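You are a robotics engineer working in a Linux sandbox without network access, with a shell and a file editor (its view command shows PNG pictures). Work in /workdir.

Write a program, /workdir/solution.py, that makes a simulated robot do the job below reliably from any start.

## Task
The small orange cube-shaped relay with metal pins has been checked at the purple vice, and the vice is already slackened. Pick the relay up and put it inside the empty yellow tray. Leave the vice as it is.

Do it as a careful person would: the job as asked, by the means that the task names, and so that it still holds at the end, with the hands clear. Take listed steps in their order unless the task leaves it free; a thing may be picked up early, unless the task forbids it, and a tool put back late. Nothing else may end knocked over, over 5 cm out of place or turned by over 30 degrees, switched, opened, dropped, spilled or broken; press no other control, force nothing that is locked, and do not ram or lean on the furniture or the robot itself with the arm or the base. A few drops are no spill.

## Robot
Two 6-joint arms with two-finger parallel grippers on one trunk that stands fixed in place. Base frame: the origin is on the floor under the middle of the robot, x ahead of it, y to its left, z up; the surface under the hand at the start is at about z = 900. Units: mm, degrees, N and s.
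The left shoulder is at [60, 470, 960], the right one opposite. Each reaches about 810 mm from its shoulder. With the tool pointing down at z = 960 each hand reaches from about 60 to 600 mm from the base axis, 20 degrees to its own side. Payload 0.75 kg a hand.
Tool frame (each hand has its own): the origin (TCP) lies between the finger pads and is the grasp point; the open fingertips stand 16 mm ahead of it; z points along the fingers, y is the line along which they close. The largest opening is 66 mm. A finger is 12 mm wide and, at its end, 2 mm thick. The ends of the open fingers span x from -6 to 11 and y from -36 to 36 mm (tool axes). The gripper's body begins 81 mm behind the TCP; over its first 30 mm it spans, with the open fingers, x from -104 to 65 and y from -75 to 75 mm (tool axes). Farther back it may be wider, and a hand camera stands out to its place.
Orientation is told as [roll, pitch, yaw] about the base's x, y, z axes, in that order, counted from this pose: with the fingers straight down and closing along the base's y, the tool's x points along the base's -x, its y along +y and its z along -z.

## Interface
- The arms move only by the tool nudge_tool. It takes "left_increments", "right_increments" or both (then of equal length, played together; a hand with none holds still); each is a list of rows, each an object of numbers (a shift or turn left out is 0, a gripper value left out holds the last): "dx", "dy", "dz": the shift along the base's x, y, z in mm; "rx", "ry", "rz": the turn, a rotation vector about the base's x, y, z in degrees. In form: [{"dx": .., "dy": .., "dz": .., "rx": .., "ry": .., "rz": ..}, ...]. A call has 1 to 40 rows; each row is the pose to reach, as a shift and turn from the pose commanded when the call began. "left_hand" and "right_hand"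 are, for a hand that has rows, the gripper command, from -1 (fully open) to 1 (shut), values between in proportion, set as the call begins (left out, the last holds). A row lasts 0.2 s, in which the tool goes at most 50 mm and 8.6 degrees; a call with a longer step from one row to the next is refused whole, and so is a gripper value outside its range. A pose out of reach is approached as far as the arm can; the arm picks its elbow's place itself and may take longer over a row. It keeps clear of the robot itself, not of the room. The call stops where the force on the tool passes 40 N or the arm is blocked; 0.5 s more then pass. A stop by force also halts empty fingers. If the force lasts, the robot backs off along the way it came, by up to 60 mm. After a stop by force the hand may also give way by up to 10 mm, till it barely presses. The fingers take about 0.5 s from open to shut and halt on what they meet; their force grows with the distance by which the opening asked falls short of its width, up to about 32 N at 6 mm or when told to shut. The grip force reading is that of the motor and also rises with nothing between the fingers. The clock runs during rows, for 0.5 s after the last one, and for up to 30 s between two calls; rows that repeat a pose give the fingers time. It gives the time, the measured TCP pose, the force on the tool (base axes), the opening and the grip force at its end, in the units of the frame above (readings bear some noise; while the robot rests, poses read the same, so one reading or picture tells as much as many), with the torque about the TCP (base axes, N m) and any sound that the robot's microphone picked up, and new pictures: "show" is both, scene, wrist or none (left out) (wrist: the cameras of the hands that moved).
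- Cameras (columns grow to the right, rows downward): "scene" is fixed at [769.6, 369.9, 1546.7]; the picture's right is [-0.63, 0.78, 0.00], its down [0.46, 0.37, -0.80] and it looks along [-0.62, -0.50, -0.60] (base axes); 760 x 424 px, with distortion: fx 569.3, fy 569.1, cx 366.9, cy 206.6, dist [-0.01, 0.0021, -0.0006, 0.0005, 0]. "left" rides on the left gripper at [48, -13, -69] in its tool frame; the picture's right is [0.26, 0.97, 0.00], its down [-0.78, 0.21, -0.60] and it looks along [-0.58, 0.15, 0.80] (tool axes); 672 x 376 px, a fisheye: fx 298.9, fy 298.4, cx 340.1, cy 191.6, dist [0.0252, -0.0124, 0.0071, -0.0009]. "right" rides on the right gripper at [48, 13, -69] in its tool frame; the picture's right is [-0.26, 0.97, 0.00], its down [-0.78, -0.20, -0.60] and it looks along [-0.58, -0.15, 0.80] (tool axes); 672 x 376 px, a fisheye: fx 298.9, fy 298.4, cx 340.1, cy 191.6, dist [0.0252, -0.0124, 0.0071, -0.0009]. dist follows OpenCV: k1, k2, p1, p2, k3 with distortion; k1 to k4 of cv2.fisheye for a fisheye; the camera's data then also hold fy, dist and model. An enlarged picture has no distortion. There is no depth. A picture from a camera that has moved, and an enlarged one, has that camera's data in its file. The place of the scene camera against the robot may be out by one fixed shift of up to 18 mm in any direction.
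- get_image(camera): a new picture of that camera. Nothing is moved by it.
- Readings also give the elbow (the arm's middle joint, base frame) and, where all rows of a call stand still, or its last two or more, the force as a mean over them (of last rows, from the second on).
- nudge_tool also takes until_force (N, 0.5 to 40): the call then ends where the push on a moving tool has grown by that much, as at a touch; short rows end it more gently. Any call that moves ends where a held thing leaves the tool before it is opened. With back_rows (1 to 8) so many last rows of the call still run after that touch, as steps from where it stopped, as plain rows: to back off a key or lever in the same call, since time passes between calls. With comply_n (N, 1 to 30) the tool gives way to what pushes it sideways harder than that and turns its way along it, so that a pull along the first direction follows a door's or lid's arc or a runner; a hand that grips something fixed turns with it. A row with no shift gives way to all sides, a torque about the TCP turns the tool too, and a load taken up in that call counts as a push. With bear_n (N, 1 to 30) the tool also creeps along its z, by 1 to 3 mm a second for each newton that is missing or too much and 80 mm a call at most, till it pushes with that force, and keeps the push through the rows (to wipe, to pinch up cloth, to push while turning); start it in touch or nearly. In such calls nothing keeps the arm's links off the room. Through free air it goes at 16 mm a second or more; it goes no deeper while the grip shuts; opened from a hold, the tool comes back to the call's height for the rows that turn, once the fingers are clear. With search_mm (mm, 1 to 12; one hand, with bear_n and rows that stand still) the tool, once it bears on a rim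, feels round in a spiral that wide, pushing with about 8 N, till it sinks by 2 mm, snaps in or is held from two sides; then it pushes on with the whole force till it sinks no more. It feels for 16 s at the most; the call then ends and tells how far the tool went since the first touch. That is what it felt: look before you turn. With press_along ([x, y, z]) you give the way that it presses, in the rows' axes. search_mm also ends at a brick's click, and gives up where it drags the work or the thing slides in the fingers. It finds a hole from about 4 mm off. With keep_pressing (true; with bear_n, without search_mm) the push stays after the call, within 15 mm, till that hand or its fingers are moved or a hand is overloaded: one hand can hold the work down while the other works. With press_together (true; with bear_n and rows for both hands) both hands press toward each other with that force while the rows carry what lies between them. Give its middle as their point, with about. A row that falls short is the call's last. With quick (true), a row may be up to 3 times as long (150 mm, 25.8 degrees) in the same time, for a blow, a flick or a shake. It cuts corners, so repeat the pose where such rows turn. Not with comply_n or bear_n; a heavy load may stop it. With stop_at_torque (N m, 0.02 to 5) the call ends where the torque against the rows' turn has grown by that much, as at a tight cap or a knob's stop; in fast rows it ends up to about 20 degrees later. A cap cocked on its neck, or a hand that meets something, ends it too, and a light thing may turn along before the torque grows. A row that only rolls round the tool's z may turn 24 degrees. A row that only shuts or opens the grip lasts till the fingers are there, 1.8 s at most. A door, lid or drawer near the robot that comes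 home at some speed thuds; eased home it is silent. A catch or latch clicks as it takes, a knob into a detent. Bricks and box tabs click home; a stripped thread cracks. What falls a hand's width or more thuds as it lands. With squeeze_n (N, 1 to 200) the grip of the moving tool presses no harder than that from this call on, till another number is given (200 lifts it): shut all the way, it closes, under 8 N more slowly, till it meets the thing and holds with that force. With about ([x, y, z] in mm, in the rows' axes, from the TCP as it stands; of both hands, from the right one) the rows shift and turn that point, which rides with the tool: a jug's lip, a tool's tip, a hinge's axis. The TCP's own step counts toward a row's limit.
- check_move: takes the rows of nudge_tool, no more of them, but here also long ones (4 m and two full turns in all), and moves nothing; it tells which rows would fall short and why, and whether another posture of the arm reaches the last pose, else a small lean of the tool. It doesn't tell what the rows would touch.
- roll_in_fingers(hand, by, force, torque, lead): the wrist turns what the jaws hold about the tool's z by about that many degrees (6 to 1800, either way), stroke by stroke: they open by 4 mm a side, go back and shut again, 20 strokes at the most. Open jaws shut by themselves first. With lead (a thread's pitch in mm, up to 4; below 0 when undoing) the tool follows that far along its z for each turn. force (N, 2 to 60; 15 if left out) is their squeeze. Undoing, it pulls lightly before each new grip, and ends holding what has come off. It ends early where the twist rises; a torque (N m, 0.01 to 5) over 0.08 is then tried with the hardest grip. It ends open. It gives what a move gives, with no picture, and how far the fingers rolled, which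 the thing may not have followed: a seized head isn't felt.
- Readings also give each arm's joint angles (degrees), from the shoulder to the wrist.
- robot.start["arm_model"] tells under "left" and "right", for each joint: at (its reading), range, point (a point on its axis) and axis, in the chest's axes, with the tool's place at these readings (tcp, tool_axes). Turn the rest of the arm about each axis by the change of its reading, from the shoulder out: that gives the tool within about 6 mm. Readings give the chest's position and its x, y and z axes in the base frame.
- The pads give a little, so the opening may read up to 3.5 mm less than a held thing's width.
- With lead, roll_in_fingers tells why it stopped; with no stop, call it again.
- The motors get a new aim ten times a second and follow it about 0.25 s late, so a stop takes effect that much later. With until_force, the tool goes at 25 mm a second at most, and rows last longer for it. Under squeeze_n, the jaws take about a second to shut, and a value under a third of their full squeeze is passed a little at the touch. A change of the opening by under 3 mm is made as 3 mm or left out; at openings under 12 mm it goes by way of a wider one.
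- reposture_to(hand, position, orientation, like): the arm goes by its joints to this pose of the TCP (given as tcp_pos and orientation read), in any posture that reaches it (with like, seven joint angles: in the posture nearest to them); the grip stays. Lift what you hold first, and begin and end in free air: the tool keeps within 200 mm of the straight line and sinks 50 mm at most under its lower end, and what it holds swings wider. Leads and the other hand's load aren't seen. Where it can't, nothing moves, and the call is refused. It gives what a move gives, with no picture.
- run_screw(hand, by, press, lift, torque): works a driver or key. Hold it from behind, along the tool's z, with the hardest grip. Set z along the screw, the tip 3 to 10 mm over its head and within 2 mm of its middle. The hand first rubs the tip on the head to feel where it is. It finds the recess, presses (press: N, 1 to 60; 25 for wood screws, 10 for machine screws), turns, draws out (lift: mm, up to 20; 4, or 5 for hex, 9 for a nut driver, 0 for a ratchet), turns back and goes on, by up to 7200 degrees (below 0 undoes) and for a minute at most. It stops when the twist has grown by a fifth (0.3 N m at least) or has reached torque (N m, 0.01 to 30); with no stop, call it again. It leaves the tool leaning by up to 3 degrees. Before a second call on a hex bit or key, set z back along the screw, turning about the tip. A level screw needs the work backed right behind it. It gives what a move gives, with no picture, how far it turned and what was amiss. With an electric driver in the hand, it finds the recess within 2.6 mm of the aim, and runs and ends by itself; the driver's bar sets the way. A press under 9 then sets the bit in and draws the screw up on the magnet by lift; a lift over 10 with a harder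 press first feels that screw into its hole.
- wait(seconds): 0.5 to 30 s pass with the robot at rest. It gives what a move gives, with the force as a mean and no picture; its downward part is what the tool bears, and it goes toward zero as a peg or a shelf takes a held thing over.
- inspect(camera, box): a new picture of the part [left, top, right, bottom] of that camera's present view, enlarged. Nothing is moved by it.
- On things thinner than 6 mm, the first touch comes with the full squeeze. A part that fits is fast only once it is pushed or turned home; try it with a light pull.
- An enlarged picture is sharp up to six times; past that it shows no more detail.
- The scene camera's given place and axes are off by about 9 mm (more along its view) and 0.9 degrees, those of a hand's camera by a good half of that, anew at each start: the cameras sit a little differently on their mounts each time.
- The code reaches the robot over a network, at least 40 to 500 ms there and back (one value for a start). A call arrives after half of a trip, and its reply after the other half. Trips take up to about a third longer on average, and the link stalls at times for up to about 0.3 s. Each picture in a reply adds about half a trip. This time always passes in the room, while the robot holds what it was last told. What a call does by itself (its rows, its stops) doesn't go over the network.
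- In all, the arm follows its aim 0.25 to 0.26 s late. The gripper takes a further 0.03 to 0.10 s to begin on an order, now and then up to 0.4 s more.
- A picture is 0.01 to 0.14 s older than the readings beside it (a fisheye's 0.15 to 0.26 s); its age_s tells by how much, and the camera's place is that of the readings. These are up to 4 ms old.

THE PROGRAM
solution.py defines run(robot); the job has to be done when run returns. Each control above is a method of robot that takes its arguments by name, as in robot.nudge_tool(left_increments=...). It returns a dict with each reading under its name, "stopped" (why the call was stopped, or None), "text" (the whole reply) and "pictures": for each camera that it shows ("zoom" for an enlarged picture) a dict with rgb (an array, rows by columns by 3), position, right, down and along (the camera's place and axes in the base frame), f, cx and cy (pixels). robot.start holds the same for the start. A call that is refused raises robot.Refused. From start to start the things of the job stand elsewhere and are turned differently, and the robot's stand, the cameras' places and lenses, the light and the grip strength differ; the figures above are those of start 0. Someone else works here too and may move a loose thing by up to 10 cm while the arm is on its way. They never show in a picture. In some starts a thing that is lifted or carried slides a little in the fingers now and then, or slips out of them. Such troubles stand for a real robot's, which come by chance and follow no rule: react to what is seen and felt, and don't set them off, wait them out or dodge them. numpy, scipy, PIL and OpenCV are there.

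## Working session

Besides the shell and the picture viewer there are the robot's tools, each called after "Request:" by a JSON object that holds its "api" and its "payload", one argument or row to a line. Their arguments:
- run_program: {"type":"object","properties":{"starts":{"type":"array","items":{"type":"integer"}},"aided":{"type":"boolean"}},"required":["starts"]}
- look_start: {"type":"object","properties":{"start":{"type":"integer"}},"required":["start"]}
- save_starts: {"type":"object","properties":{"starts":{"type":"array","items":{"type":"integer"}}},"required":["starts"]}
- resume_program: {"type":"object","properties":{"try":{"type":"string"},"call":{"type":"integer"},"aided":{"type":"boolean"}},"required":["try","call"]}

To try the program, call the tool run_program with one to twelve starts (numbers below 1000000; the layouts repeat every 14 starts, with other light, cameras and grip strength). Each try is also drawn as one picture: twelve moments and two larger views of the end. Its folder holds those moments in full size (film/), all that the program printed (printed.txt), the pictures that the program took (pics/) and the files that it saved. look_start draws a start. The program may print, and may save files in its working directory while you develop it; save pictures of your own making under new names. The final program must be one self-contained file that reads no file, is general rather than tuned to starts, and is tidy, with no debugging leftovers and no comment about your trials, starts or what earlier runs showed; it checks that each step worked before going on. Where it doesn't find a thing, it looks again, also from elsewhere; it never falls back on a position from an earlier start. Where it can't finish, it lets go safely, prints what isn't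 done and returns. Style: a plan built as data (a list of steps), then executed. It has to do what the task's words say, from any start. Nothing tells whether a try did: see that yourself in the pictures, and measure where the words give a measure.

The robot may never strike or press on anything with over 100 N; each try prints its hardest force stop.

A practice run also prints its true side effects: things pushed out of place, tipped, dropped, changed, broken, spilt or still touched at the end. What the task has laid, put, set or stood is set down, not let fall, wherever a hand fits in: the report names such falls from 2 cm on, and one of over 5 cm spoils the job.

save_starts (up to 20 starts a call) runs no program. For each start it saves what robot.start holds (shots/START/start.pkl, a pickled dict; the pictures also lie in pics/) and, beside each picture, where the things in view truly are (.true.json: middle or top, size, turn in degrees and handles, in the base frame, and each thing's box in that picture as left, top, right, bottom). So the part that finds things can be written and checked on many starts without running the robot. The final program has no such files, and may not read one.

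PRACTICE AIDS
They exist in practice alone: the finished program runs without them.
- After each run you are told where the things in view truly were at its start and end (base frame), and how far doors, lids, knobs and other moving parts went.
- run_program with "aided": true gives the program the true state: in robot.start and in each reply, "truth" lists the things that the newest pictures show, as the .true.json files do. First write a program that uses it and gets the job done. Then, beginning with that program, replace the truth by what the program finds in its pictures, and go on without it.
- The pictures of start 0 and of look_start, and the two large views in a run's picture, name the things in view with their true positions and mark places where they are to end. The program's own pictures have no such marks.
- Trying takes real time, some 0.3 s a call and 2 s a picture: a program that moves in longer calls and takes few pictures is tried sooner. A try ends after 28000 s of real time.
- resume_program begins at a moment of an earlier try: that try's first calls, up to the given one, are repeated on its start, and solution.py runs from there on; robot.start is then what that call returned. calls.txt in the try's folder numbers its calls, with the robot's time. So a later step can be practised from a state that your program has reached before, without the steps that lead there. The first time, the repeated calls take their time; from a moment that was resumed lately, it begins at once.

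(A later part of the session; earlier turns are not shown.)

Request:
{"api": "run_program", "payload": {
  "starts": [32,33,34,35,36,37,38,39,40,41,42,43]
}}

```text
start 32: the program ran to its end; ended at 224 s after 119 calls; force stops 0; side effects: none; picture: runs/009_start32/film.png
truly, at the start (base frame, mm): relay middle [482.0, 30.0, 1064.0], turned -90.0 degrees; yellow parts tray middle [595.0, -257.0, 918.0], turned -65.0 degrees; vice screw bar middle [400.0, 25.0, 952.0], turned to 720.0 degrees (shut 0.0, open 200.0); thread die middle [544.0, 515.0, 904.0], turned -90.0 degrees; drill bit middle [506.0, 630.0, 902.0], turned 6.0 degrees; drill bit middle [505.0, 636.0, 902.0], turned 6.0 degrees; vice jaw middle [511.0, 25.0, 977.0], slid to 12.0 (shut 0.0, open 80.0); drill bit middle [503.0, 643.0, 902.0], turned 6.0 degrees; drill bit middle [502.0, 650.0, 902.0], turned 6.0 degrees; tap wrench middle [587.0, 512.0, 919.0], turned -60.0 degrees; drill bit middle [501.0, 656.0, 902.0], turned 6.0 degrees; drill bit middle [500.0, 663.0, 902.0], turned 6.0 degrees; drill bit middle [499.0, 669.0, 902.0], turned 6.0 degrees; plastic offcut middle [560.0, 631.0, 902.0], turned -122.0 degrees; wide tape roll middle [601.0, 293.0, 946.0], turned -90.0 degrees; hex nut middle [611.0, 648.0, 909.0], turned 17.0 degrees
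truly, at the end (base frame, mm): relay middle [548.0, 119.0, 916.0], turned -180.0 degrees; yellow parts tray middle [595.0, -257.0, 918.0], turned -65.0 degrees; thread die middle [544.0, 515.0, 904.0], turned -90.0 degrees; drill bit middle [506.0, 630.0, 902.0], turned 6.0 degrees; drill bit middle [505.0, 636.0, 902.0], turned 6.0 degrees; drill bit middle [503.0, 643.0, 902.0], turned 6.0 degrees; drill bit middle [502.0, 650.0, 902.0], turned 6.0 degrees; tap wrench middle [587.0, 512.0, 919.0], turned -60.0 degrees; drill bit middle [501.0, 656.0, 902.0], turned 6.0 degrees
truly, parts that move: vice screw bar turns from 0 (shut) to 200 (open) degrees: 720 at the start, 720 to 720 on the way, 720 at the end; vice jaw slides from 0 (shut) to 80 (open) mm: 12 at the start, 12 to 12 on the way, 12 at the end
Setback: there is no room for this grip
Setback: there is no room for this grip
Setback: there is no room for this grip
Setback: there is no room for this grip
Setback: there is no room for this grip
Setback: there is no room for this grip
Setback: there is no room for this grip
Setback: there is no room for this grip
Setback: there is no room for this grip
Setback: there is no room for this grip
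Setback: there is no room for this grip
Setback: there is no room for this grip
Not done: the relay has not been seen safely in the yellow tray, since there were too many setbacks.

start 33: the program ran to its end; ended at 72 s after 37 calls; force stops 0; side effects: none; picture: runs/009_start33/film.png
truly, at the start (base frame, mm): relay middle [382.0, 630.0, 1064.0], turned -90.0 degrees; yellow parts tray middle [477.0, 342.0, 918.0], turned -82.0 degrees; vice screw bar middle [300.0, 625.0, 952.0], turned to 720.0 degrees (shut 0.0, open 200.0); vice jaw middle [411.0, 625.0, 977.0], slid to 12.0 (shut 0.0, open 80.0)
truly, at the end (base frame, mm): relay middle [468.0, 331.0, 917.0], turned -113.0 degrees; yellow parts tray middle [477.0, 342.0, 918.0], turned -81.0 degrees; vice screw bar middle [300.0, 625.0, 952.0], turned to 720.0 degrees (shut 0.0, open 200.0); vice jaw middle [411.0, 625.0, 977.0], slid to 12.0 (shut 0.0, open 80.0)
truly, parts that move: vice screw bar turns from 0 (shut) to 200 (open) degrees: 720 at the start, 720 to 720 on the way, 720 at the end; vice jaw slides from 0 (shut) to 80 (open) mm: 12 at the start, 12 to 12 on the way, 12 at the end
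Done: the relay lies in the yellow tray.

start 34: the program ran to its end; ended at 65 s after 32 calls; force stops 0; side effects: none; picture: runs/009_start34/film.png
truly, at the start (base frame, mm): relay middle [232.0, 80.0, 1064.0], turned -90.0 degrees; yellow parts tray middle [352.0, -130.0, 918.0], turned -172.0 degrees; tin can middle [449.0, 476.0, 967.0], turned -90.0 degrees; wide tape roll middle [351.0, 343.0, 946.0], turned -90.0 degrees; tap wrench middle [337.0, 562.0, 919.0], turned -60.0 degrees; welding rod stub middle [459.0, 477.0, 942.0], turned -85.0 degrees; thread die middle [294.0, 565.0, 904.0], turned -90.0 degrees; vice jaw middle [261.0, 75.0, 977.0], slid to 12.0 (shut 0.0, open 80.0); steel shim middle [436.0, 580.0, 901.0], turned -66.0 degrees; vice screw bar middle [150.0, 75.0, 952.0], turned to 720.0 degrees (shut 0.0, open 200.0); white filler rod middle [480.0, 550.0, 904.0], turned 13.0 degrees; plastic offcut middle [310.0, 681.0, 902.0], turned -122.0 degrees; bent steel pipe middle [295.0, 249.0, 909.0], turned -90.0 degrees; drill bit middle [256.0, 680.0, 902.0], turned 6.0 degrees; drill bit middle [254.0, 686.0, 902.0], turned 6.0 degrees; hex nut middle [361.0, 698.0, 909.0], turned 17.0 degrees
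truly, at the end (base frame, mm): relay middle [353.0, -139.0, 917.0], turned -150.0 degrees; yellow parts tray middle [352.0, -130.0, 918.0], turned -172.0 degrees; wide tape roll middle [351.0, 343.0, 946.0], turned -90.0 degrees; bent steel pipe middle [295.0, 249.0, 909.0], turned -90.0 degrees; long screw middle [295.0, 207.0, 903.0], turned -32.0 degrees; steel pin middle [379.0, 233.0, 905.0], turned 7.0 degrees; plastic plug middle [378.0, 199.0, 903.0], turned -90.0 degrees; cracked cart bracket middle [580.0, -449.0, 919.0], turned -82.0 degrees; vice jaw middle [261.0, 75.0, 977.0], slid to 12.0 (shut 0.0, open 80.0)
truly, parts that move: vice jaw slides from 0 (shut) to 80 (open) mm: 12 at the start, 12 to 12 on the way, 12 at the end; vice screw bar turns from 0 (shut) to 200 (open) degrees: 720 at the start, 720 to 720 on the way, 720 at the end
Done: the relay lies in the yellow tray.

start 35: the program ran to its end; ended at 91 s after 47 calls; force stops 0; side effects: none; picture: runs/009_start35/film.png
truly, at the start (base frame, mm): relay middle [482.0, 130.0, 1064.0], turned -90.0 degrees; yellow parts tray middle [556.0, -90.0, 918.0], turned 20.0 degrees; drill bit middle [506.0, 730.0, 902.0], turned 6.0 degrees; drill bit middle [504.0, 736.0, 902.0], turned 6.0 degrees; drill bit middle [503.0, 743.0, 902.0], turned 6.0 degrees; drill bit middle [502.0, 750.0, 902.0], turned 6.0 degrees; drill bit middle [501.0, 756.0, 902.0], turned 6.0 degrees; drill bit middle [500.0, 763.0, 902.0], turned 6.0 degrees; drill bit middle [498.0, 769.0, 902.0], turned 6.0 degrees; thread die middle [544.0, 615.0, 904.0], turned -90.0 degrees; plastic offcut middle [560.0, 731.0, 902.0], turned -122.0 degrees; tap wrench middle [587.0, 612.0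, 919.0], turned -60.0 degrees; hex nut middle [611.0, 748.0, 909.0], turned 17.0 degrees
truly, at the end (base frame, mm): relay middle [551.0, -116.0, 922.0], turned -145.0 degrees; yellow parts tray middle [556.0, -90.0, 918.0], turned 20.0 degrees; vice screw bar middle [400.0, 125.0, 952.0], turned to 720.0 degrees (shut 0.0, open 200.0); wide tape roll middle [601.0, 393.0, 946.0], turned -90.0 degrees; bent steel pipe middle [545.0, 299.0, 909.0], turned -90.0 degrees
truly, parts that move: vice screw bar turns from 0 (shut) to 200 (open) degrees: 720 at the start, 720 to 720 on the way, 720 at the end; vice jaw slides from 0 (shut) to 80 (open) mm: 12 at the start, 12 to 12 on the way, 12 at the end
Done: the relay lies in the yellow tray.

start 36: the program ran to its end; ended at 120 s after 66 calls; force stops 0; side effects: none; picture: runs/009_start36/film.png
truly, at the start (base frame, mm): relay middle [382.0, 130.0, 1064.0], turned -90.0 degrees; yellow parts tray middle [444.0, -93.0, 918.0], turned 91.0 degrees; vice screw bar middle [300.0, 125.0, 952.0], turned to 720.0 degrees (shut 0.0, open 200.0); vice jaw middle [411.0, 125.0, 977.0], slid to 12.0 (shut 0.0, open 80.0); long screw middle [445.0, 257.0, 903.0], turned -32.0 degrees; bent steel pipe middle [445.0, 299.0, 909.0], turned -90.0 degrees; plastic plug middle [528.0, 249.0, 903.0], turned -90.0 degrees; steel pin middle [529.0, 283.0, 905.0], turned 7.0 degrees; wide tape roll middle [501.0, 393.0, 946.0], turned -90.0 degrees
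truly, at the end (base frame, mm): relay middle [443.0, -94.0, 922.0], turned -141.0 degrees; yellow parts tray middle [444.0, -93.0, 918.0], turned 91.0 degrees; wide tape roll middle [501.0, 393.0, 946.0], turned -90.0 degrees; bent steel pipe middle [445.0, 299.0, 909.0], turned -90.0 degrees; thread die middle [444.0, 615.0, 904.0], turned -90.0 degrees; tap wrench middle [487.0, 612.0, 919.0], turned -60.0 degrees; long screw middle [445.0, 257.0, 903.0], turned -32.0 degrees; vice screw bar middle [300.0, 125.0, 952.0], turned to 720.0 degrees (shut 0.0, open 200.0); vice jaw middle [411.0, 125.0, 977.0], slid to 12.0 (shut 0.0, open 80.0); tin can middle [599.0, 526.0, 967.0], turned -90.0 degrees; drill bit middle [406.0, 730.0, 902.0], turned 6.0 degrees; steel pin middle [529.0, 283.0, 905.0], turned 7.0 degrees; drill bit middle [404.0, 736.0, 902.0], turned 6.0 degrees; drill bit middle [403.0, 743.0, 902.0], turned 6.0 degrees; drill bit middle [402.0, 750.0, 902.0], turned 6.0 degrees
truly, parts that move: vice screw bar turns from 0 (shut) to 200 (open) degrees: 720 at the start, 720 to 720 on the way, 720 at the end; vice jaw slides from 0 (shut) to 80 (open) mm: 12 at the start, 12 to 12 on the way, 12 at the end
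Done: the relay lies in the yellow tray.

start 37: the program ran to its end; ended at 59 s after 32 calls; force stops 0; side effects: none; picture: runs/009_start37/film.png
truly, at the start (base frame, mm): relay middle [432.0, 580.0, 1064.0], turned -90.0 degrees; yellow parts tray middle [514.0, 390.0, 918.0], turned 19.0 degrees; vice screw bar middle [350.0, 575.0, 952.0], turned to 720.0 degrees (shut 0.0, open 200.0); vice jaw middle [461.0, 575.0, 977.0], slid to 12.0 (shut 0.0, open 80.0)
truly, at the end (base frame, mm): relay middle [502.0, 385.0, 917.0], turned -100.0 degrees; yellow parts tray middle [514.0, 390.0, 918.0], turned 20.0 degrees; vice screw bar middle [350.0, 575.0, 952.0], turned to 720.0 degrees (shut 0.0, open 200.0); vice jaw middle [461.0, 575.0, 977.0], slid to 12.0 (shut 0.0, open 80.0)
truly, parts that move: vice screw bar turns from 0 (shut) to 200 (open) degrees: 720 at the start, 720 to 720 on the way, 720 at the end; vice jaw slides from 0 (shut) to 80 (open) mm: 12 at the start, 12 to 12 on the way, 12 at the end
Done: the relay lies in the yellow tray.

start 38: the program ran to its end; ended at 83 s after 42 calls; force stops 0; side effects: none; picture: runs/009_start38/film.png
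truly, at the start (base frame, mm): relay middle [332.0, 180.0, 1064.0], turned -90.0 degrees; yellow parts tray middle [427.0, -122.0, 918.0], turned 55.0 degrees; vice jaw middle [361.0, 175.0, 977.0], slid to 12.0 (shut 0.0, open 80.0); vice screw bar middle [250.0, 175.0, 952.0], turned to 720.0 degrees (shut 0.0, open 200.0); long screw middle [396.0, 307.0, 903.0], turned -32.0 degrees; bent steel pipe middle [395.0, 349.0, 909.0], turned -90.0 degrees; plastic plug middle [478.0, 299.0, 903.0], turned -90.0 degrees; steel pin middle [479.0, 333.0, 905.0], turned 7.0 degrees; wide tape roll middle [451.0, 443.0, 946.0], turned -90.0 degrees; rubber pad middle [574.0, 376.0, 908.0], turned -72.0 degrees; small pulley middle [645.0, 240.0, 910.0], turned -90.0 degrees
truly, at the end (base frame, mm): relay middle [416.0, -108.0, 917.0], turned -146.0 degrees; yellow parts tray middle [426.0, -119.0, 918.0], turned 55.0 degrees; wide tape roll middle [451.0, 443.0, 946.0], turned -90.0 degrees; bent steel pipe middle [395.0, 349.0, 909.0], turned -90.0 degrees; vice screw bar middle [250.0, 175.0, 952.0], turned to 720.0 degrees (shut 0.0, open 200.0); vice jaw middle [361.0, 175.0, 977.0], slid to 12.0 (shut 0.0, open 80.0); steel pin middle [479.0, 333.0, 905.0], turned 7.0 degrees; thread die middle [394.0, 665.0, 904.0], turned -90.0 degrees; tap wrench middle [437.0, 662.0, 919.0], turned -60.0 degrees; tin can middle [549.0, 576.0, 967.0], turned -90.0 degrees; rubber pad middle [574.0, 376.0, 908.0], turned -72.0 degrees
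truly, parts that move: vice jaw slides from 0 (shut) to 80 (open) mm: 12 at the start, 12 to 12 on the way, 12 at the end; vice screw bar turns from 0 (shut) to 200 (open) degrees: 720 at the start, 720 to 720 on the way, 720 at the end
Setback: the left arm fell short
Done: the relay lies in the yellow tray.

start 39: the program ran to its end; ended at 95 s after 54 calls; force stops 0; side effects: none; picture: runs/009_start39/film.png
truly, at the start (base frame, mm): relay middle [332.0, 180.0, 1064.0], turned -90.0 degrees; yellow parts tray middle [452.0, -132.0, 918.0], turned -45.0 degrees; vice jaw middle [361.0, 175.0, 977.0], slid to 12.0 (shut 0.0, open 80.0); vice screw bar middle [250.0, 175.0, 952.0], turned to 720.0 degrees (shut 0.0, open 200.0); bent steel pipe middle [395.0, 349.0, 909.0], turned -90.0 degrees; plastic plug middle [478.0, 299.0, 903.0], turned -90.0 degrees; steel pin middle [479.0, 333.0, 905.0], turned 7.0 degrees; wide tape roll middle [451.0, 443.0, 946.0], turned -90.0 degrees
truly, at the end (base frame, mm): relay middle [460.0, -127.0, 922.0], turned -141.0 degrees; yellow parts tray middle [452.0, -132.0, 918.0], turned -45.0 degrees; wide tape roll middle [451.0, 443.0, 946.0], turned -90.0 degrees; bent steel pipe middle [395.0, 349.0, 909.0], turned -90.0 degrees; vice screw bar middle [250.0, 175.0, 952.0], turned to 720.0 degrees (shut 0.0, open 200.0); vice jaw middle [361.0, 175.0, 977.0], slid to 12.0 (shut 0.0, open 80.0); steel pin middle [479.0, 333.0, 905.0], turned 7.0 degrees; thread die middle [394.0, 665.0, 904.0], turned -90.0 degrees; tap wrench middle [437.0, 662.0, 919.0], turned -60.0 degrees; plastic plug middle [478.0, 299.0, 903.0], turned -90.0 degrees; tin can middle [549.0, 576.0, 967.0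], turned -90.0 degrees; rubber pad middle [574.0, 376.0, 908.0], turned -72.0 degrees
truly, parts that move: vice jaw slides from 0 (shut) to 80 (open) mm: 12 at the start, 12 to 12 on the way, 12 at the end; vice screw bar turns from 0 (shut) to 200 (open) degrees: 720 at the start, 720 to 720 on the way, 720 at the end
Done: the relay lies in the yellow tray.

start 40: the program ran to its end; ended at 109 s after 57 calls; force stops 0; side effects: none; picture: runs/009_start40/film.png
truly, at the start (base frame, mm): relay middle [482.0, 130.0, 1064.0], turned -90.0 degrees; yellow parts tray middle [592.0, -157.0, 918.0], turned 130.0 degrees; vice screw bar middle [400.0, 125.0, 952.0], turned to 720.0 degrees (shut 0.0, open 200.0); vice jaw middle [511.0, 125.0, 977.0], slid to 12.0 (shut 0.0, open 80.0); wide tape roll middle [601.0, 393.0, 946.0], turned -90.0 degrees; thread die middle [544.0, 615.0, 904.0], turned -90.0 degrees; bent steel pipe middle [545.0, 299.0, 909.0], turned -90.0 degrees; tap wrench middle [587.0, 612.0, 919.0], turned -60.0 degrees; long screw middle [546.0, 257.0, 903.0], turned -32.0 degrees; drill bit middle [506.0, 730.0, 902.0], turned 6.0 degrees; drill bit middle [505.0, 736.0, 902.0], turned 6.0 degrees; drill bit middle [503.0, 743.0, 902.0], turned 6.0 degrees; drill bit middle [502.0, 750.0, 902.0], turned 6.0 degrees; drill bit middle [501.0, 756.0, 902.0], turned 6.0 degrees; drill bit middle [500.0, 763.0, 902.0], turned 6.0 degrees; drill bit middle [499.0, 769.0, 902.0], turned 6.0 degrees
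truly, at the end (base frame, mm): relay middle [577.0, -166.0, 922.0], turned -149.0 degrees; yellow parts tray middle [592.0, -157.0, 918.0], turned 130.0 degrees; vice screw bar middle [400.0, 125.0, 952.0], turned to 720.0 degrees (shut 0.0, open 200.0); wide tape roll middle [601.0, 393.0, 946.0], turned -90.0 degrees; bent steel pipe middle [545.0, 299.0, 909.0], turned -90.0 degrees
truly, parts that move: vice screw bar turns from 0 (shut) to 200 (open) degrees: 720 at the start, 720 to 720 on the way, 720 at the end; vice jaw slides from 0 (shut) to 80 (open) mm: 12 at the start, 12 to 12 on the way, 12 at the end
Done: the relay lies in the yellow tray.

start 41: the program ran to its end; ended at 131 s after 65 calls; force stops 0; side effects: none; picture: runs/009_start41/film.png
truly, at the start (base frame, mm): relay middle [332.0, 80.0, 1064.0], turned -90.0 degrees; yellow parts tray middle [415.0, -231.0, 918.0], turned -174.0 degrees; wide tape roll middle [451.0, 343.0, 946.0], turned -90.0 degrees; thread die middle [394.0, 565.0, 904.0], turned -90.0 degrees; tap wrench middle [437.0, 562.0, 919.0], turned -60.0 degrees; tin can middle [549.0, 476.0, 967.0], turned -90.0 degrees; vice jaw middle [361.0, 75.0, 977.0], slid to 12.0 (shut 0.0, open 80.0); drill bit middle [356.0, 680.0, 902.0], turned 6.0 degrees; drill bit middle [354.0, 686.0, 902.0], turned 6.0 degrees; bent steel pipe middle [395.0, 249.0, 909.0], turned -90.0 degrees; drill bit middle [353.0, 693.0, 902.0], turned 6.0 degrees; vice screw bar middle [250.0, 75.0, 952.0], turned to 720.0 degrees (shut 0.0, open 200.0); drill bit middle [352.0, 700.0, 902.0], turned 6.0 degrees; plastic offcut middle [410.0, 681.0, 902.0], turned -122.0 degrees; drill bit middle [351.0,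 706.0, 902.0], turned 6.0 degrees; drill bit middle [350.0, 713.0, 902.0], turned 6.0 degrees
truly, at the end (base frame, mm): relay middle [409.0, -224.0, 922.0], turned -144.0 degrees; yellow parts tray middle [415.0, -231.0, 918.0], turned -174.0 degrees; wide tape roll middle [451.0, 343.0, 946.0], turned -90.0 degrees; bent steel pipe middle [395.0, 249.0, 909.0], turned -90.0 degrees; long screw middle [395.0, 207.0, 903.0], turned -32.0 degrees; steel pin middle [479.0, 233.0, 905.0], turned 7.0 degrees; vice screw bar middle [250.0, 75.0, 952.0], turned to 720.0 degrees (shut 0.0, open 200.0); vice jaw middle [361.0, 75.0, 977.0], slid to 12.0 (shut 0.0, open 80.0); plastic plug middle [478.0, 199.0, 903.0], turned -90.0 degrees
truly, parts that move: vice jaw slides from 0 (shut) to 80 (open) mm: 12 at the start, 12 to 12 on the way, 12 at the end; vice screw bar turns from 0 (shut) to 200 (open) degrees: 720 at the start, 720 to 720 on the way, 720 at the end
Done: the relay lies in the yellow tray.

start 42: the program ran to its end; ended at 59 s after 31 calls; force stops 0; side effects: none; picture: runs/009_start42/film.png
truly, at the start (base frame, mm): relay middle [282.0, 230.0, 1064.0], turned -90.0 degrees; yellow parts tray middle [402.0, -33.0, 918.0], turned -85.0 degrees; vice jaw middle [311.0, 225.0, 977.0], slid to 12.0 (shut 0.0, open 80.0); vice screw bar middle [200.0, 225.0, 952.0], turned to 720.0 degrees (shut 0.0, open 200.0); long screw middle [345.0, 357.0, 903.0], turned -32.0 degrees; bent steel pipe middle [345.0, 399.0, 909.0], turned -90.0 degrees; plastic plug middle [428.0, 349.0, 903.0], turned -90.0 degrees; steel pin middle [429.0, 383.0, 905.0], turned 7.0 degrees; wide tape roll middle [401.0, 493.0, 946.0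], turned -90.0 degrees; small pulley middle [595.0, 290.0, 910.0], turned -90.0 degrees; rubber pad middle [524.0, 426.0, 908.0], turned -72.0 degrees; cracked cart bracket middle [630.0, -299.0, 919.0], turned -82.0 degrees
truly, at the end (base frame, mm): relay middle [402.0, -35.0, 917.0], turned -145.0 degrees; yellow parts tray middle [402.0, -33.0, 918.0], turned -85.0 degrees; wide tape roll middle [401.0, 493.0, 946.0], turned -90.0 degrees; vice jaw middle [311.0, 225.0, 977.0], slid to 12.0 (shut 0.0, open 80.0); long screw middle [345.0, 357.0, 903.0], turned -32.0 degrees; vice screw bar middle [200.0, 225.0, 952.0], turned to 720.0 degrees (shut 0.0, open 200.0); steel pin middle [429.0, 383.0, 905.0], turned 7.0 degrees; plastic plug middle [428.0, 349.0, 903.0], turned -90.0 degrees; rubber pad middle [524.0, 426.0, 908.0], turned -72.0 degrees; cracked cart bracket middle [630.0, -299.0, 919.0], turned -82.0 degrees; nail middle [591.0, 337.0, 902.0], turned 74.0 degrees
truly, parts that move: vice jaw slides from 0 (shut) to 80 (open) mm: 12 at the start, 12 to 12 on the way, 12 at the end; vice screw bar turns from 0 (shut) to 200 (open) degrees: 720 at the start, 720 to 720 on the way, 720 at the end
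Setback: the left arm fell short
Done: the relay lies in the yellow tray.

start 43: the program ran to its end; ended at 66 s after 35 calls; force stops 0; side effects: none; picture: runs/009_start43/film.png
truly, at the start (base frame, mm): relay middle [232.0, 180.0, 1064.0], turned -90.0 degrees; yellow parts tray middle [360.0, -34.0, 918.0], turned 11.0 degrees; vice jaw middle [261.0, 175.0, 977.0], slid to 12.0 (shut 0.0, open 80.0); vice screw bar middle [150.0, 175.0, 952.0], turned to 720.0 degrees (shut 0.0, open 200.0); long screw middle [295.0, 307.0, 903.0], turned -32.0 degrees; plastic plug middle [378.0, 299.0, 903.0], turned -90.0 degrees; bent steel pipe middle [295.0, 349.0, 909.0], turned -90.0 degrees; steel pin middle [379.0, 333.0, 905.0], turned 7.0 degrees; wide tape roll middle [351.0, 443.0, 946.0], turned -90.0 degrees; small pulley middle [545.0, 240.0, 910.0], turned -90.0 degrees; rubber pad middle [474.0, 376.0, 908.0], turned -72.0 degrees; nail middle [541.0, 287.0, 902.0], turned 74.0 degrees; cracked cart bracket middle [580.0, -349.0, 919.0], turned -82.0 degrees; plastic pipe stub middle [576.0, 328.0, 910.0], turned -106.0 degrees; ball bearing middle [610.0, 228.0, 906.0], turned -90.0 degrees
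truly, at the end (base frame, mm): relay middle [368.0, -50.0, 917.0], turned -146.0 degrees; yellow parts tray middle [360.0, -34.0, 918.0], turned 11.0 degrees; wide tape roll middle [351.0, 443.0, 946.0], turned -90.0 degrees; tin can middle [449.0, 576.0, 967.0], turned -90.0 degrees; steel pin middle [379.0, 333.0, 905.0], turned 7.0 degrees; vice jaw middle [261.0, 175.0, 977.0], slid to 12.0 (shut 0.0, open 80.0); plastic plug middle [378.0, 299.0, 903.0], turned -90.0 degrees; tap wrench middle [337.0, 662.0, 919.0], turned -60.0 degrees; thread die middle [294.0, 665.0, 904.0], turned -90.0 degrees; rubber pad middle [474.0, 376.0, 908.0], turned -72.0 degrees; vice screw bar middle [150.0, 175.0, 952.0], turned to 720.0 degrees (shut 0.0, open 200.0); cracked cart bracket middle [580.0, -349.0, 919.0], turned -82.0 degrees; steel shim middle [436.0, 680.0, 901.0], turned -66.0 degrees; pump oil can middle [633.0, 474.0, 954.0], turned 48.0 degrees; wood offcut middle [566.0, 518.0, 914.0], turned 48.0 degrees; drill bit middle [256.0, 780.0, 902.0], turned 6.0 degrees
truly, parts that move: vice jaw slides from 0 (shut) to 80 (open) mm: 12 at the start, 12 to 12 on the way, 12 at the end; vice screw bar turns from 0 (shut) to 200 (open) degrees: 720 at the start, 720 to 720 on the way, 720 at the end
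Done: the relay lies in the yellow tray.
```

```bash
cd /workdir; sed -n '1,42p' runs/009_start32/dev.txt | cut -c1-130; for s in 38 42; do echo $s; grep -B7 -A6 Setback runs/009_start$s/dev.txt | cut -c1-130; done; for s in $(seq 33 43); do echo -n "$s: "; grep 'pad in' runs/009_start$s/dev.txt | sed 's/.*relay \(\[[^]]*\]\).*/\1/' | tr -s ' ' | tr '\n' ' '; echo; done
```

```text
      relay[2] [495.2, 34.9, 1090.6] rot [-1.5, 0.8, 1.3] score 0.66
      tray[4] [586.8, -256.9, 918.0] rot [-0.0, 0.0, 25.0] score 0.67
move the free hand aside
    t=6.0 r n=12 [252.4, -441.8, 1182.0] [0.4, 0.4, 0.0] F=[10, 3, 8] gap=66.0,66.0   
close in on the relay
    t=10.7 l n=20 [373.0, 34.7, 1119.5] [1.6, -44.7, 0.2] F=[-9, 22, -11] gap=66.0,66.0   
      offset [-5.25  5.25 -2.5 ]
      relay[9] [488.6, 13.2, 1086.7] rot [3.5, -7.3, -2.7] score 0.69
    t=15.6 l n=9 [442.9, 12.5, 1115.6] [6.0, -51.9, -7.4] F=[-13, 23, -9] gap=66.0,66.0   
      offset [-5.25  5.25 -3.  ]
      relay[13] [486.2, 15.7, 1081.8] rot [5.0, -8.0, -3.7] score 0.67
    t=18.9 l n=3 [445.1, 12.3, 1100.8] [9.4, -52.0, -10.9] F=[10, -23, 10] gap=66.0,66.0   
      relay[17] [485.1, 13.7, 1080.9] rot [5.1, -8.1, -4.5] score 0.69
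    t=21.3 l n=3 [441.7, 12.2, 1105.9] [9.6, -52.4, -11.5] F=[13, -29, 9] gap=66.0,66.0   
      relay[21] [485.9, 14.0, 1081.7] rot [4.7, -8.6, -4.9] score 0.69
    t=24.6 l n=6 [475.5, 19.1, 1105.4] [6.6, -53.8, -10.1] F=[-15, 24, -10] gap=66.0,66.0   
      relay[25] [483.3, 15.6, 1077.3] rot [4.0, -7.9, -2.7] score 0.63
    t=27.4 l n=4 [479.4, 14.7, 1084.0] [6.3, -52.7, -8.0] F=[-12, 23, -9] gap=66.0,66.0   
      relay[29] [481.2, 13.9, 1076.8] rot [5.2, -8.6, -2.0] score 0.63
grip the relay
    t=30.6 l n=4 [480.1, 14.8, 1084.7] [6.2, -52.8, -7.4] F=[-5, 9, 0] gap=26.9,66.0 {'left_hand': 1.0}  
      pad in relay [ 3.2  1.  -0.7] pins [-1. -0. -0.]
lift the relay
    t=32.9 l n=8 [480.9, 13.7, 1123.8] [6.4, -53.0, -7.7] F=[-16, 29, -14] gap=26.9,66.0   
      relay[34] [485.2, 15.4, 1116.6] rot [5.1, -7.8, -0.7] score 0.62
      pad in relay [ 0.7 -1.1  0.2] z [ 0.71 -0.04 -0.7 ]
hold the relay out to the other hand
    t=39.3 l n=23 [513.4, 47.8, 1147.3] [63.6, -54.4, -140.0] F=[-18, 8, -7] gap=26.9,66.0   
      relay[38] [517.2, 41.3, 1143.0] rot [8.3, -45.5, -82.3] score 0.59
      pad in relay [ 1.4 -0.9  0.1] z [ 0.72 -0.05 -0.69]
close in with the other hand
    t=45.3 r n=20 [464.3, -65.0, 1147.7] [71.3, -38.2, -5.4] F=[-13, -10, -3] gap=26.9,66.0   
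      offset [-5.5 -5.5 -3. ]
      relay[42] [532.3, 65.3, 1170.4] rot [5.5, -47.6, -79.1] score 0.55
Setback: there is no room for this grip
move the free hand aside
    t=52.5 r n=20 [251.3, -441.6, 1181.6] [0.5, 0.7, 0.4] F=[0, 0, -10] gap=26.9,66.0   
hold the relay out to the other hand
    t=54.2 l n=5 [565.2, 8.1, 1148.7] [65.5, -54.0, -141.8] F=[-26, 16, -10] gap=26.9,66.0   
      relay[47] [569.0, 1.5, 1145.0] rot [8.3, -46.6, -82.4] score 0.62
      pad in relay [ 1.4 -0.8  0.2] z [ 0.72 -0.05 -0.7 ]
close in with the other hand
38
    t=57.8 l n=7 [412.7, -117.5, 977.5] [-0.4, -36.9, -57.7] F=[-4, 6, -2] gap=26.9,65.9   
    t=59.9 l n=6 [414.5, -116.3, 939.4] [-0.3, -36.6, -57.8] F=[11, -19, 3] gap=26.9,65.9   
    t=63.0 l n=11 [415.0, -117.1, 929.0] [-0.2, -37.9, -57.9] F=[11, -18, 8] gap=26.9,65.9 {'bear_n': 3, 'press_along': [0, 0, -1]
    t=66.1 l n=11 [415.3, -117.2, 929.0] [-0.2, -38.6, -58.0] F=[10, -19, 9] gap=26.9,65.9 {'bear_n': 3, 'press_along': [0, 0, -1]
let go
    t=68.4 l n=4 [415.5, -117.0, 928.8] [0.0, -38.6, -58.1] F=[-8, 13, -4] gap=45.8,65.9 {'left_hand': -0.39393939393939403}  
    t=71.5 l n=11 [412.0, -108.7, 974.2] [0.0, -35.7, -57.8] F=[1, -1, -8] gap=45.8,65.9   
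Setback: the left arm fell short
    t=73.2 l n=4 [412.0, -108.9, 979.3] [0.0, -35.9, -57.8] F=[-2, 3, -8] gap=65.9,65.9 {'left_hand': -1.0}  
    t=75.7 l n=8 [390.6, -72.7, 1049.0] [0.0, -36.4, -57.7] F=[14, -24, 5] gap=65.9,65.9   
clear the left hand away
    t=77.8 l n=6 [376.8, -51.1, 1125.4] [0.0, -36.1, -57.6] F=[0, 2, -7] gap=65.9,65.9   
    t=83.3 l n=23 [252.6, 446.2, 1205.3] [0.1, -1.8, 0.0] F=[3, -2, -5] gap=65.9,65.9   
clear the right hand away
42
set the relay down
    t=36.7 l n=6 [401.1, -36.3, 954.4] [0.0, -30.8, -56.1] F=[3, -3, 7] gap=26.8,66.0   
    t=39.6 l n=11 [401.7, -38.5, 934.2] [0.0, -31.6, -56.1] F=[5, -7, 10] gap=26.8,66.0 {'bear_n': 3, 'press_along': [0, 0, -1]}  
    t=42.5 l n=11 [401.7, -38.7, 934.1] [0.0, -31.7, -56.2] F=[3, -3, 9] gap=26.8,66.0 {'bear_n': 3, 'press_along': [0, 0, -1]}  
let go
    t=45.1 l n=4 [401.7, -38.7, 934.4] [-0.1, -31.7, -56.1] F=[-2, 1, 0] gap=45.9,66.0 {'left_hand': -0.39393939393939403}  
    t=48.0 l n=11 [401.5, -36.4, 981.7] [0.0, -28.6, -55.9] F=[-1, 3, -8] gap=45.9,66.0   
Setback: the left arm fell short
    t=49.7 l n=4 [401.3, -37.0, 983.0] [-0.1, -28.7, -55.9] F=[0, 1, -7] gap=65.8,66.0 {'left_hand': -1.0}  
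    t=52.1 l n=8 [382.7, -8.7, 1052.6] [-0.3, -28.6, -55.8] F=[4, -5, -5] gap=65.8,66.0   
clear the left hand away
    t=53.8 l n=5 [379.4, -5.0, 1147.8] [-0.3, -30.7, -55.7] F=[-16, 26, -19] gap=65.8,66.0   
    t=58.7 l n=21 [254.7, 440.6, 1185.5] [0.1, -0.3, -0.4] F=[10, -3, 9] gap=65.8,66.0   
clear the right hand away
33: [ 1.1 -0.4 2.3] [0.4 0. 1.7] [ 0. -0.1 1.9] [ 0.2 -0.2 1.9] 
34: [-0.4 0.7 0.4] [-1.9 -0. -0.2] [-1.8 -0.3 2.9] [-2. -0.2 3. ] 
35: [0.9 1.2 0.9] [-1.3 -0.3 -2.3] [-0.1 -0.1 -2.8] [-1.1 -0.8 -2.9] [-0.5 -0.6 -0.4] [-0.3 -1. -0.3] 
36: [-0.4 -0.3 0.6] [-1.4 -0.4 -0.7] [-1.5 -0.4 -0.4] [ 0. -0.3 0.4] [-0.2 0.6 -0.2] [-0.3 0.7 -0.3] 
37: [-1.2 -1.9 0.1] [-0.6 -0.9 -0.3] [-0.4 -0.8 -0.4] [-0.7 -0.8 -0.3] 
38: [ 0.3 0.9 -2. ] [-2. -0.2 -1.3] [-1.8 -0.3 -1. ] [-2.7 -0.6 -0.7] 
39: [1.3 0.9 0.1] [ 0.1 0.2 -0.6] [ 0.1 -0.3 2.2] [-0.2 0.5 -1.2] [-0.3 0.3 -0.4] [-0.2 0.4 -0.3] 
40: [ 0. -0.3 0.6] [-1.7 -0.2 0.7] [-2.6 -1. 1.3] [-1.4 2. -0.4] [-1.2 1.7 -0.4] [-1.5 1.8 -0.5] 
41: [ 1.5 1.4 -3.1] [ 0.6 -0.5 -2.5] [ 1. -0.5 -2.6] [-0.8 1. 0.1] [-0.3 1.2 0.1] [-0.2 1. -0.2] 
42: [-2.2 -0.4 1.8] [-3. -0.5 1.1] [-3.6 -0.9 4.5] [-3.5 -0.8 4.3] 
43: [ 1.3 -0.7 0.6] [ 0.6 -0.4 0.3] [ 2. -0.3 2.1] [ 1.4 -0.5 2.4] 
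```

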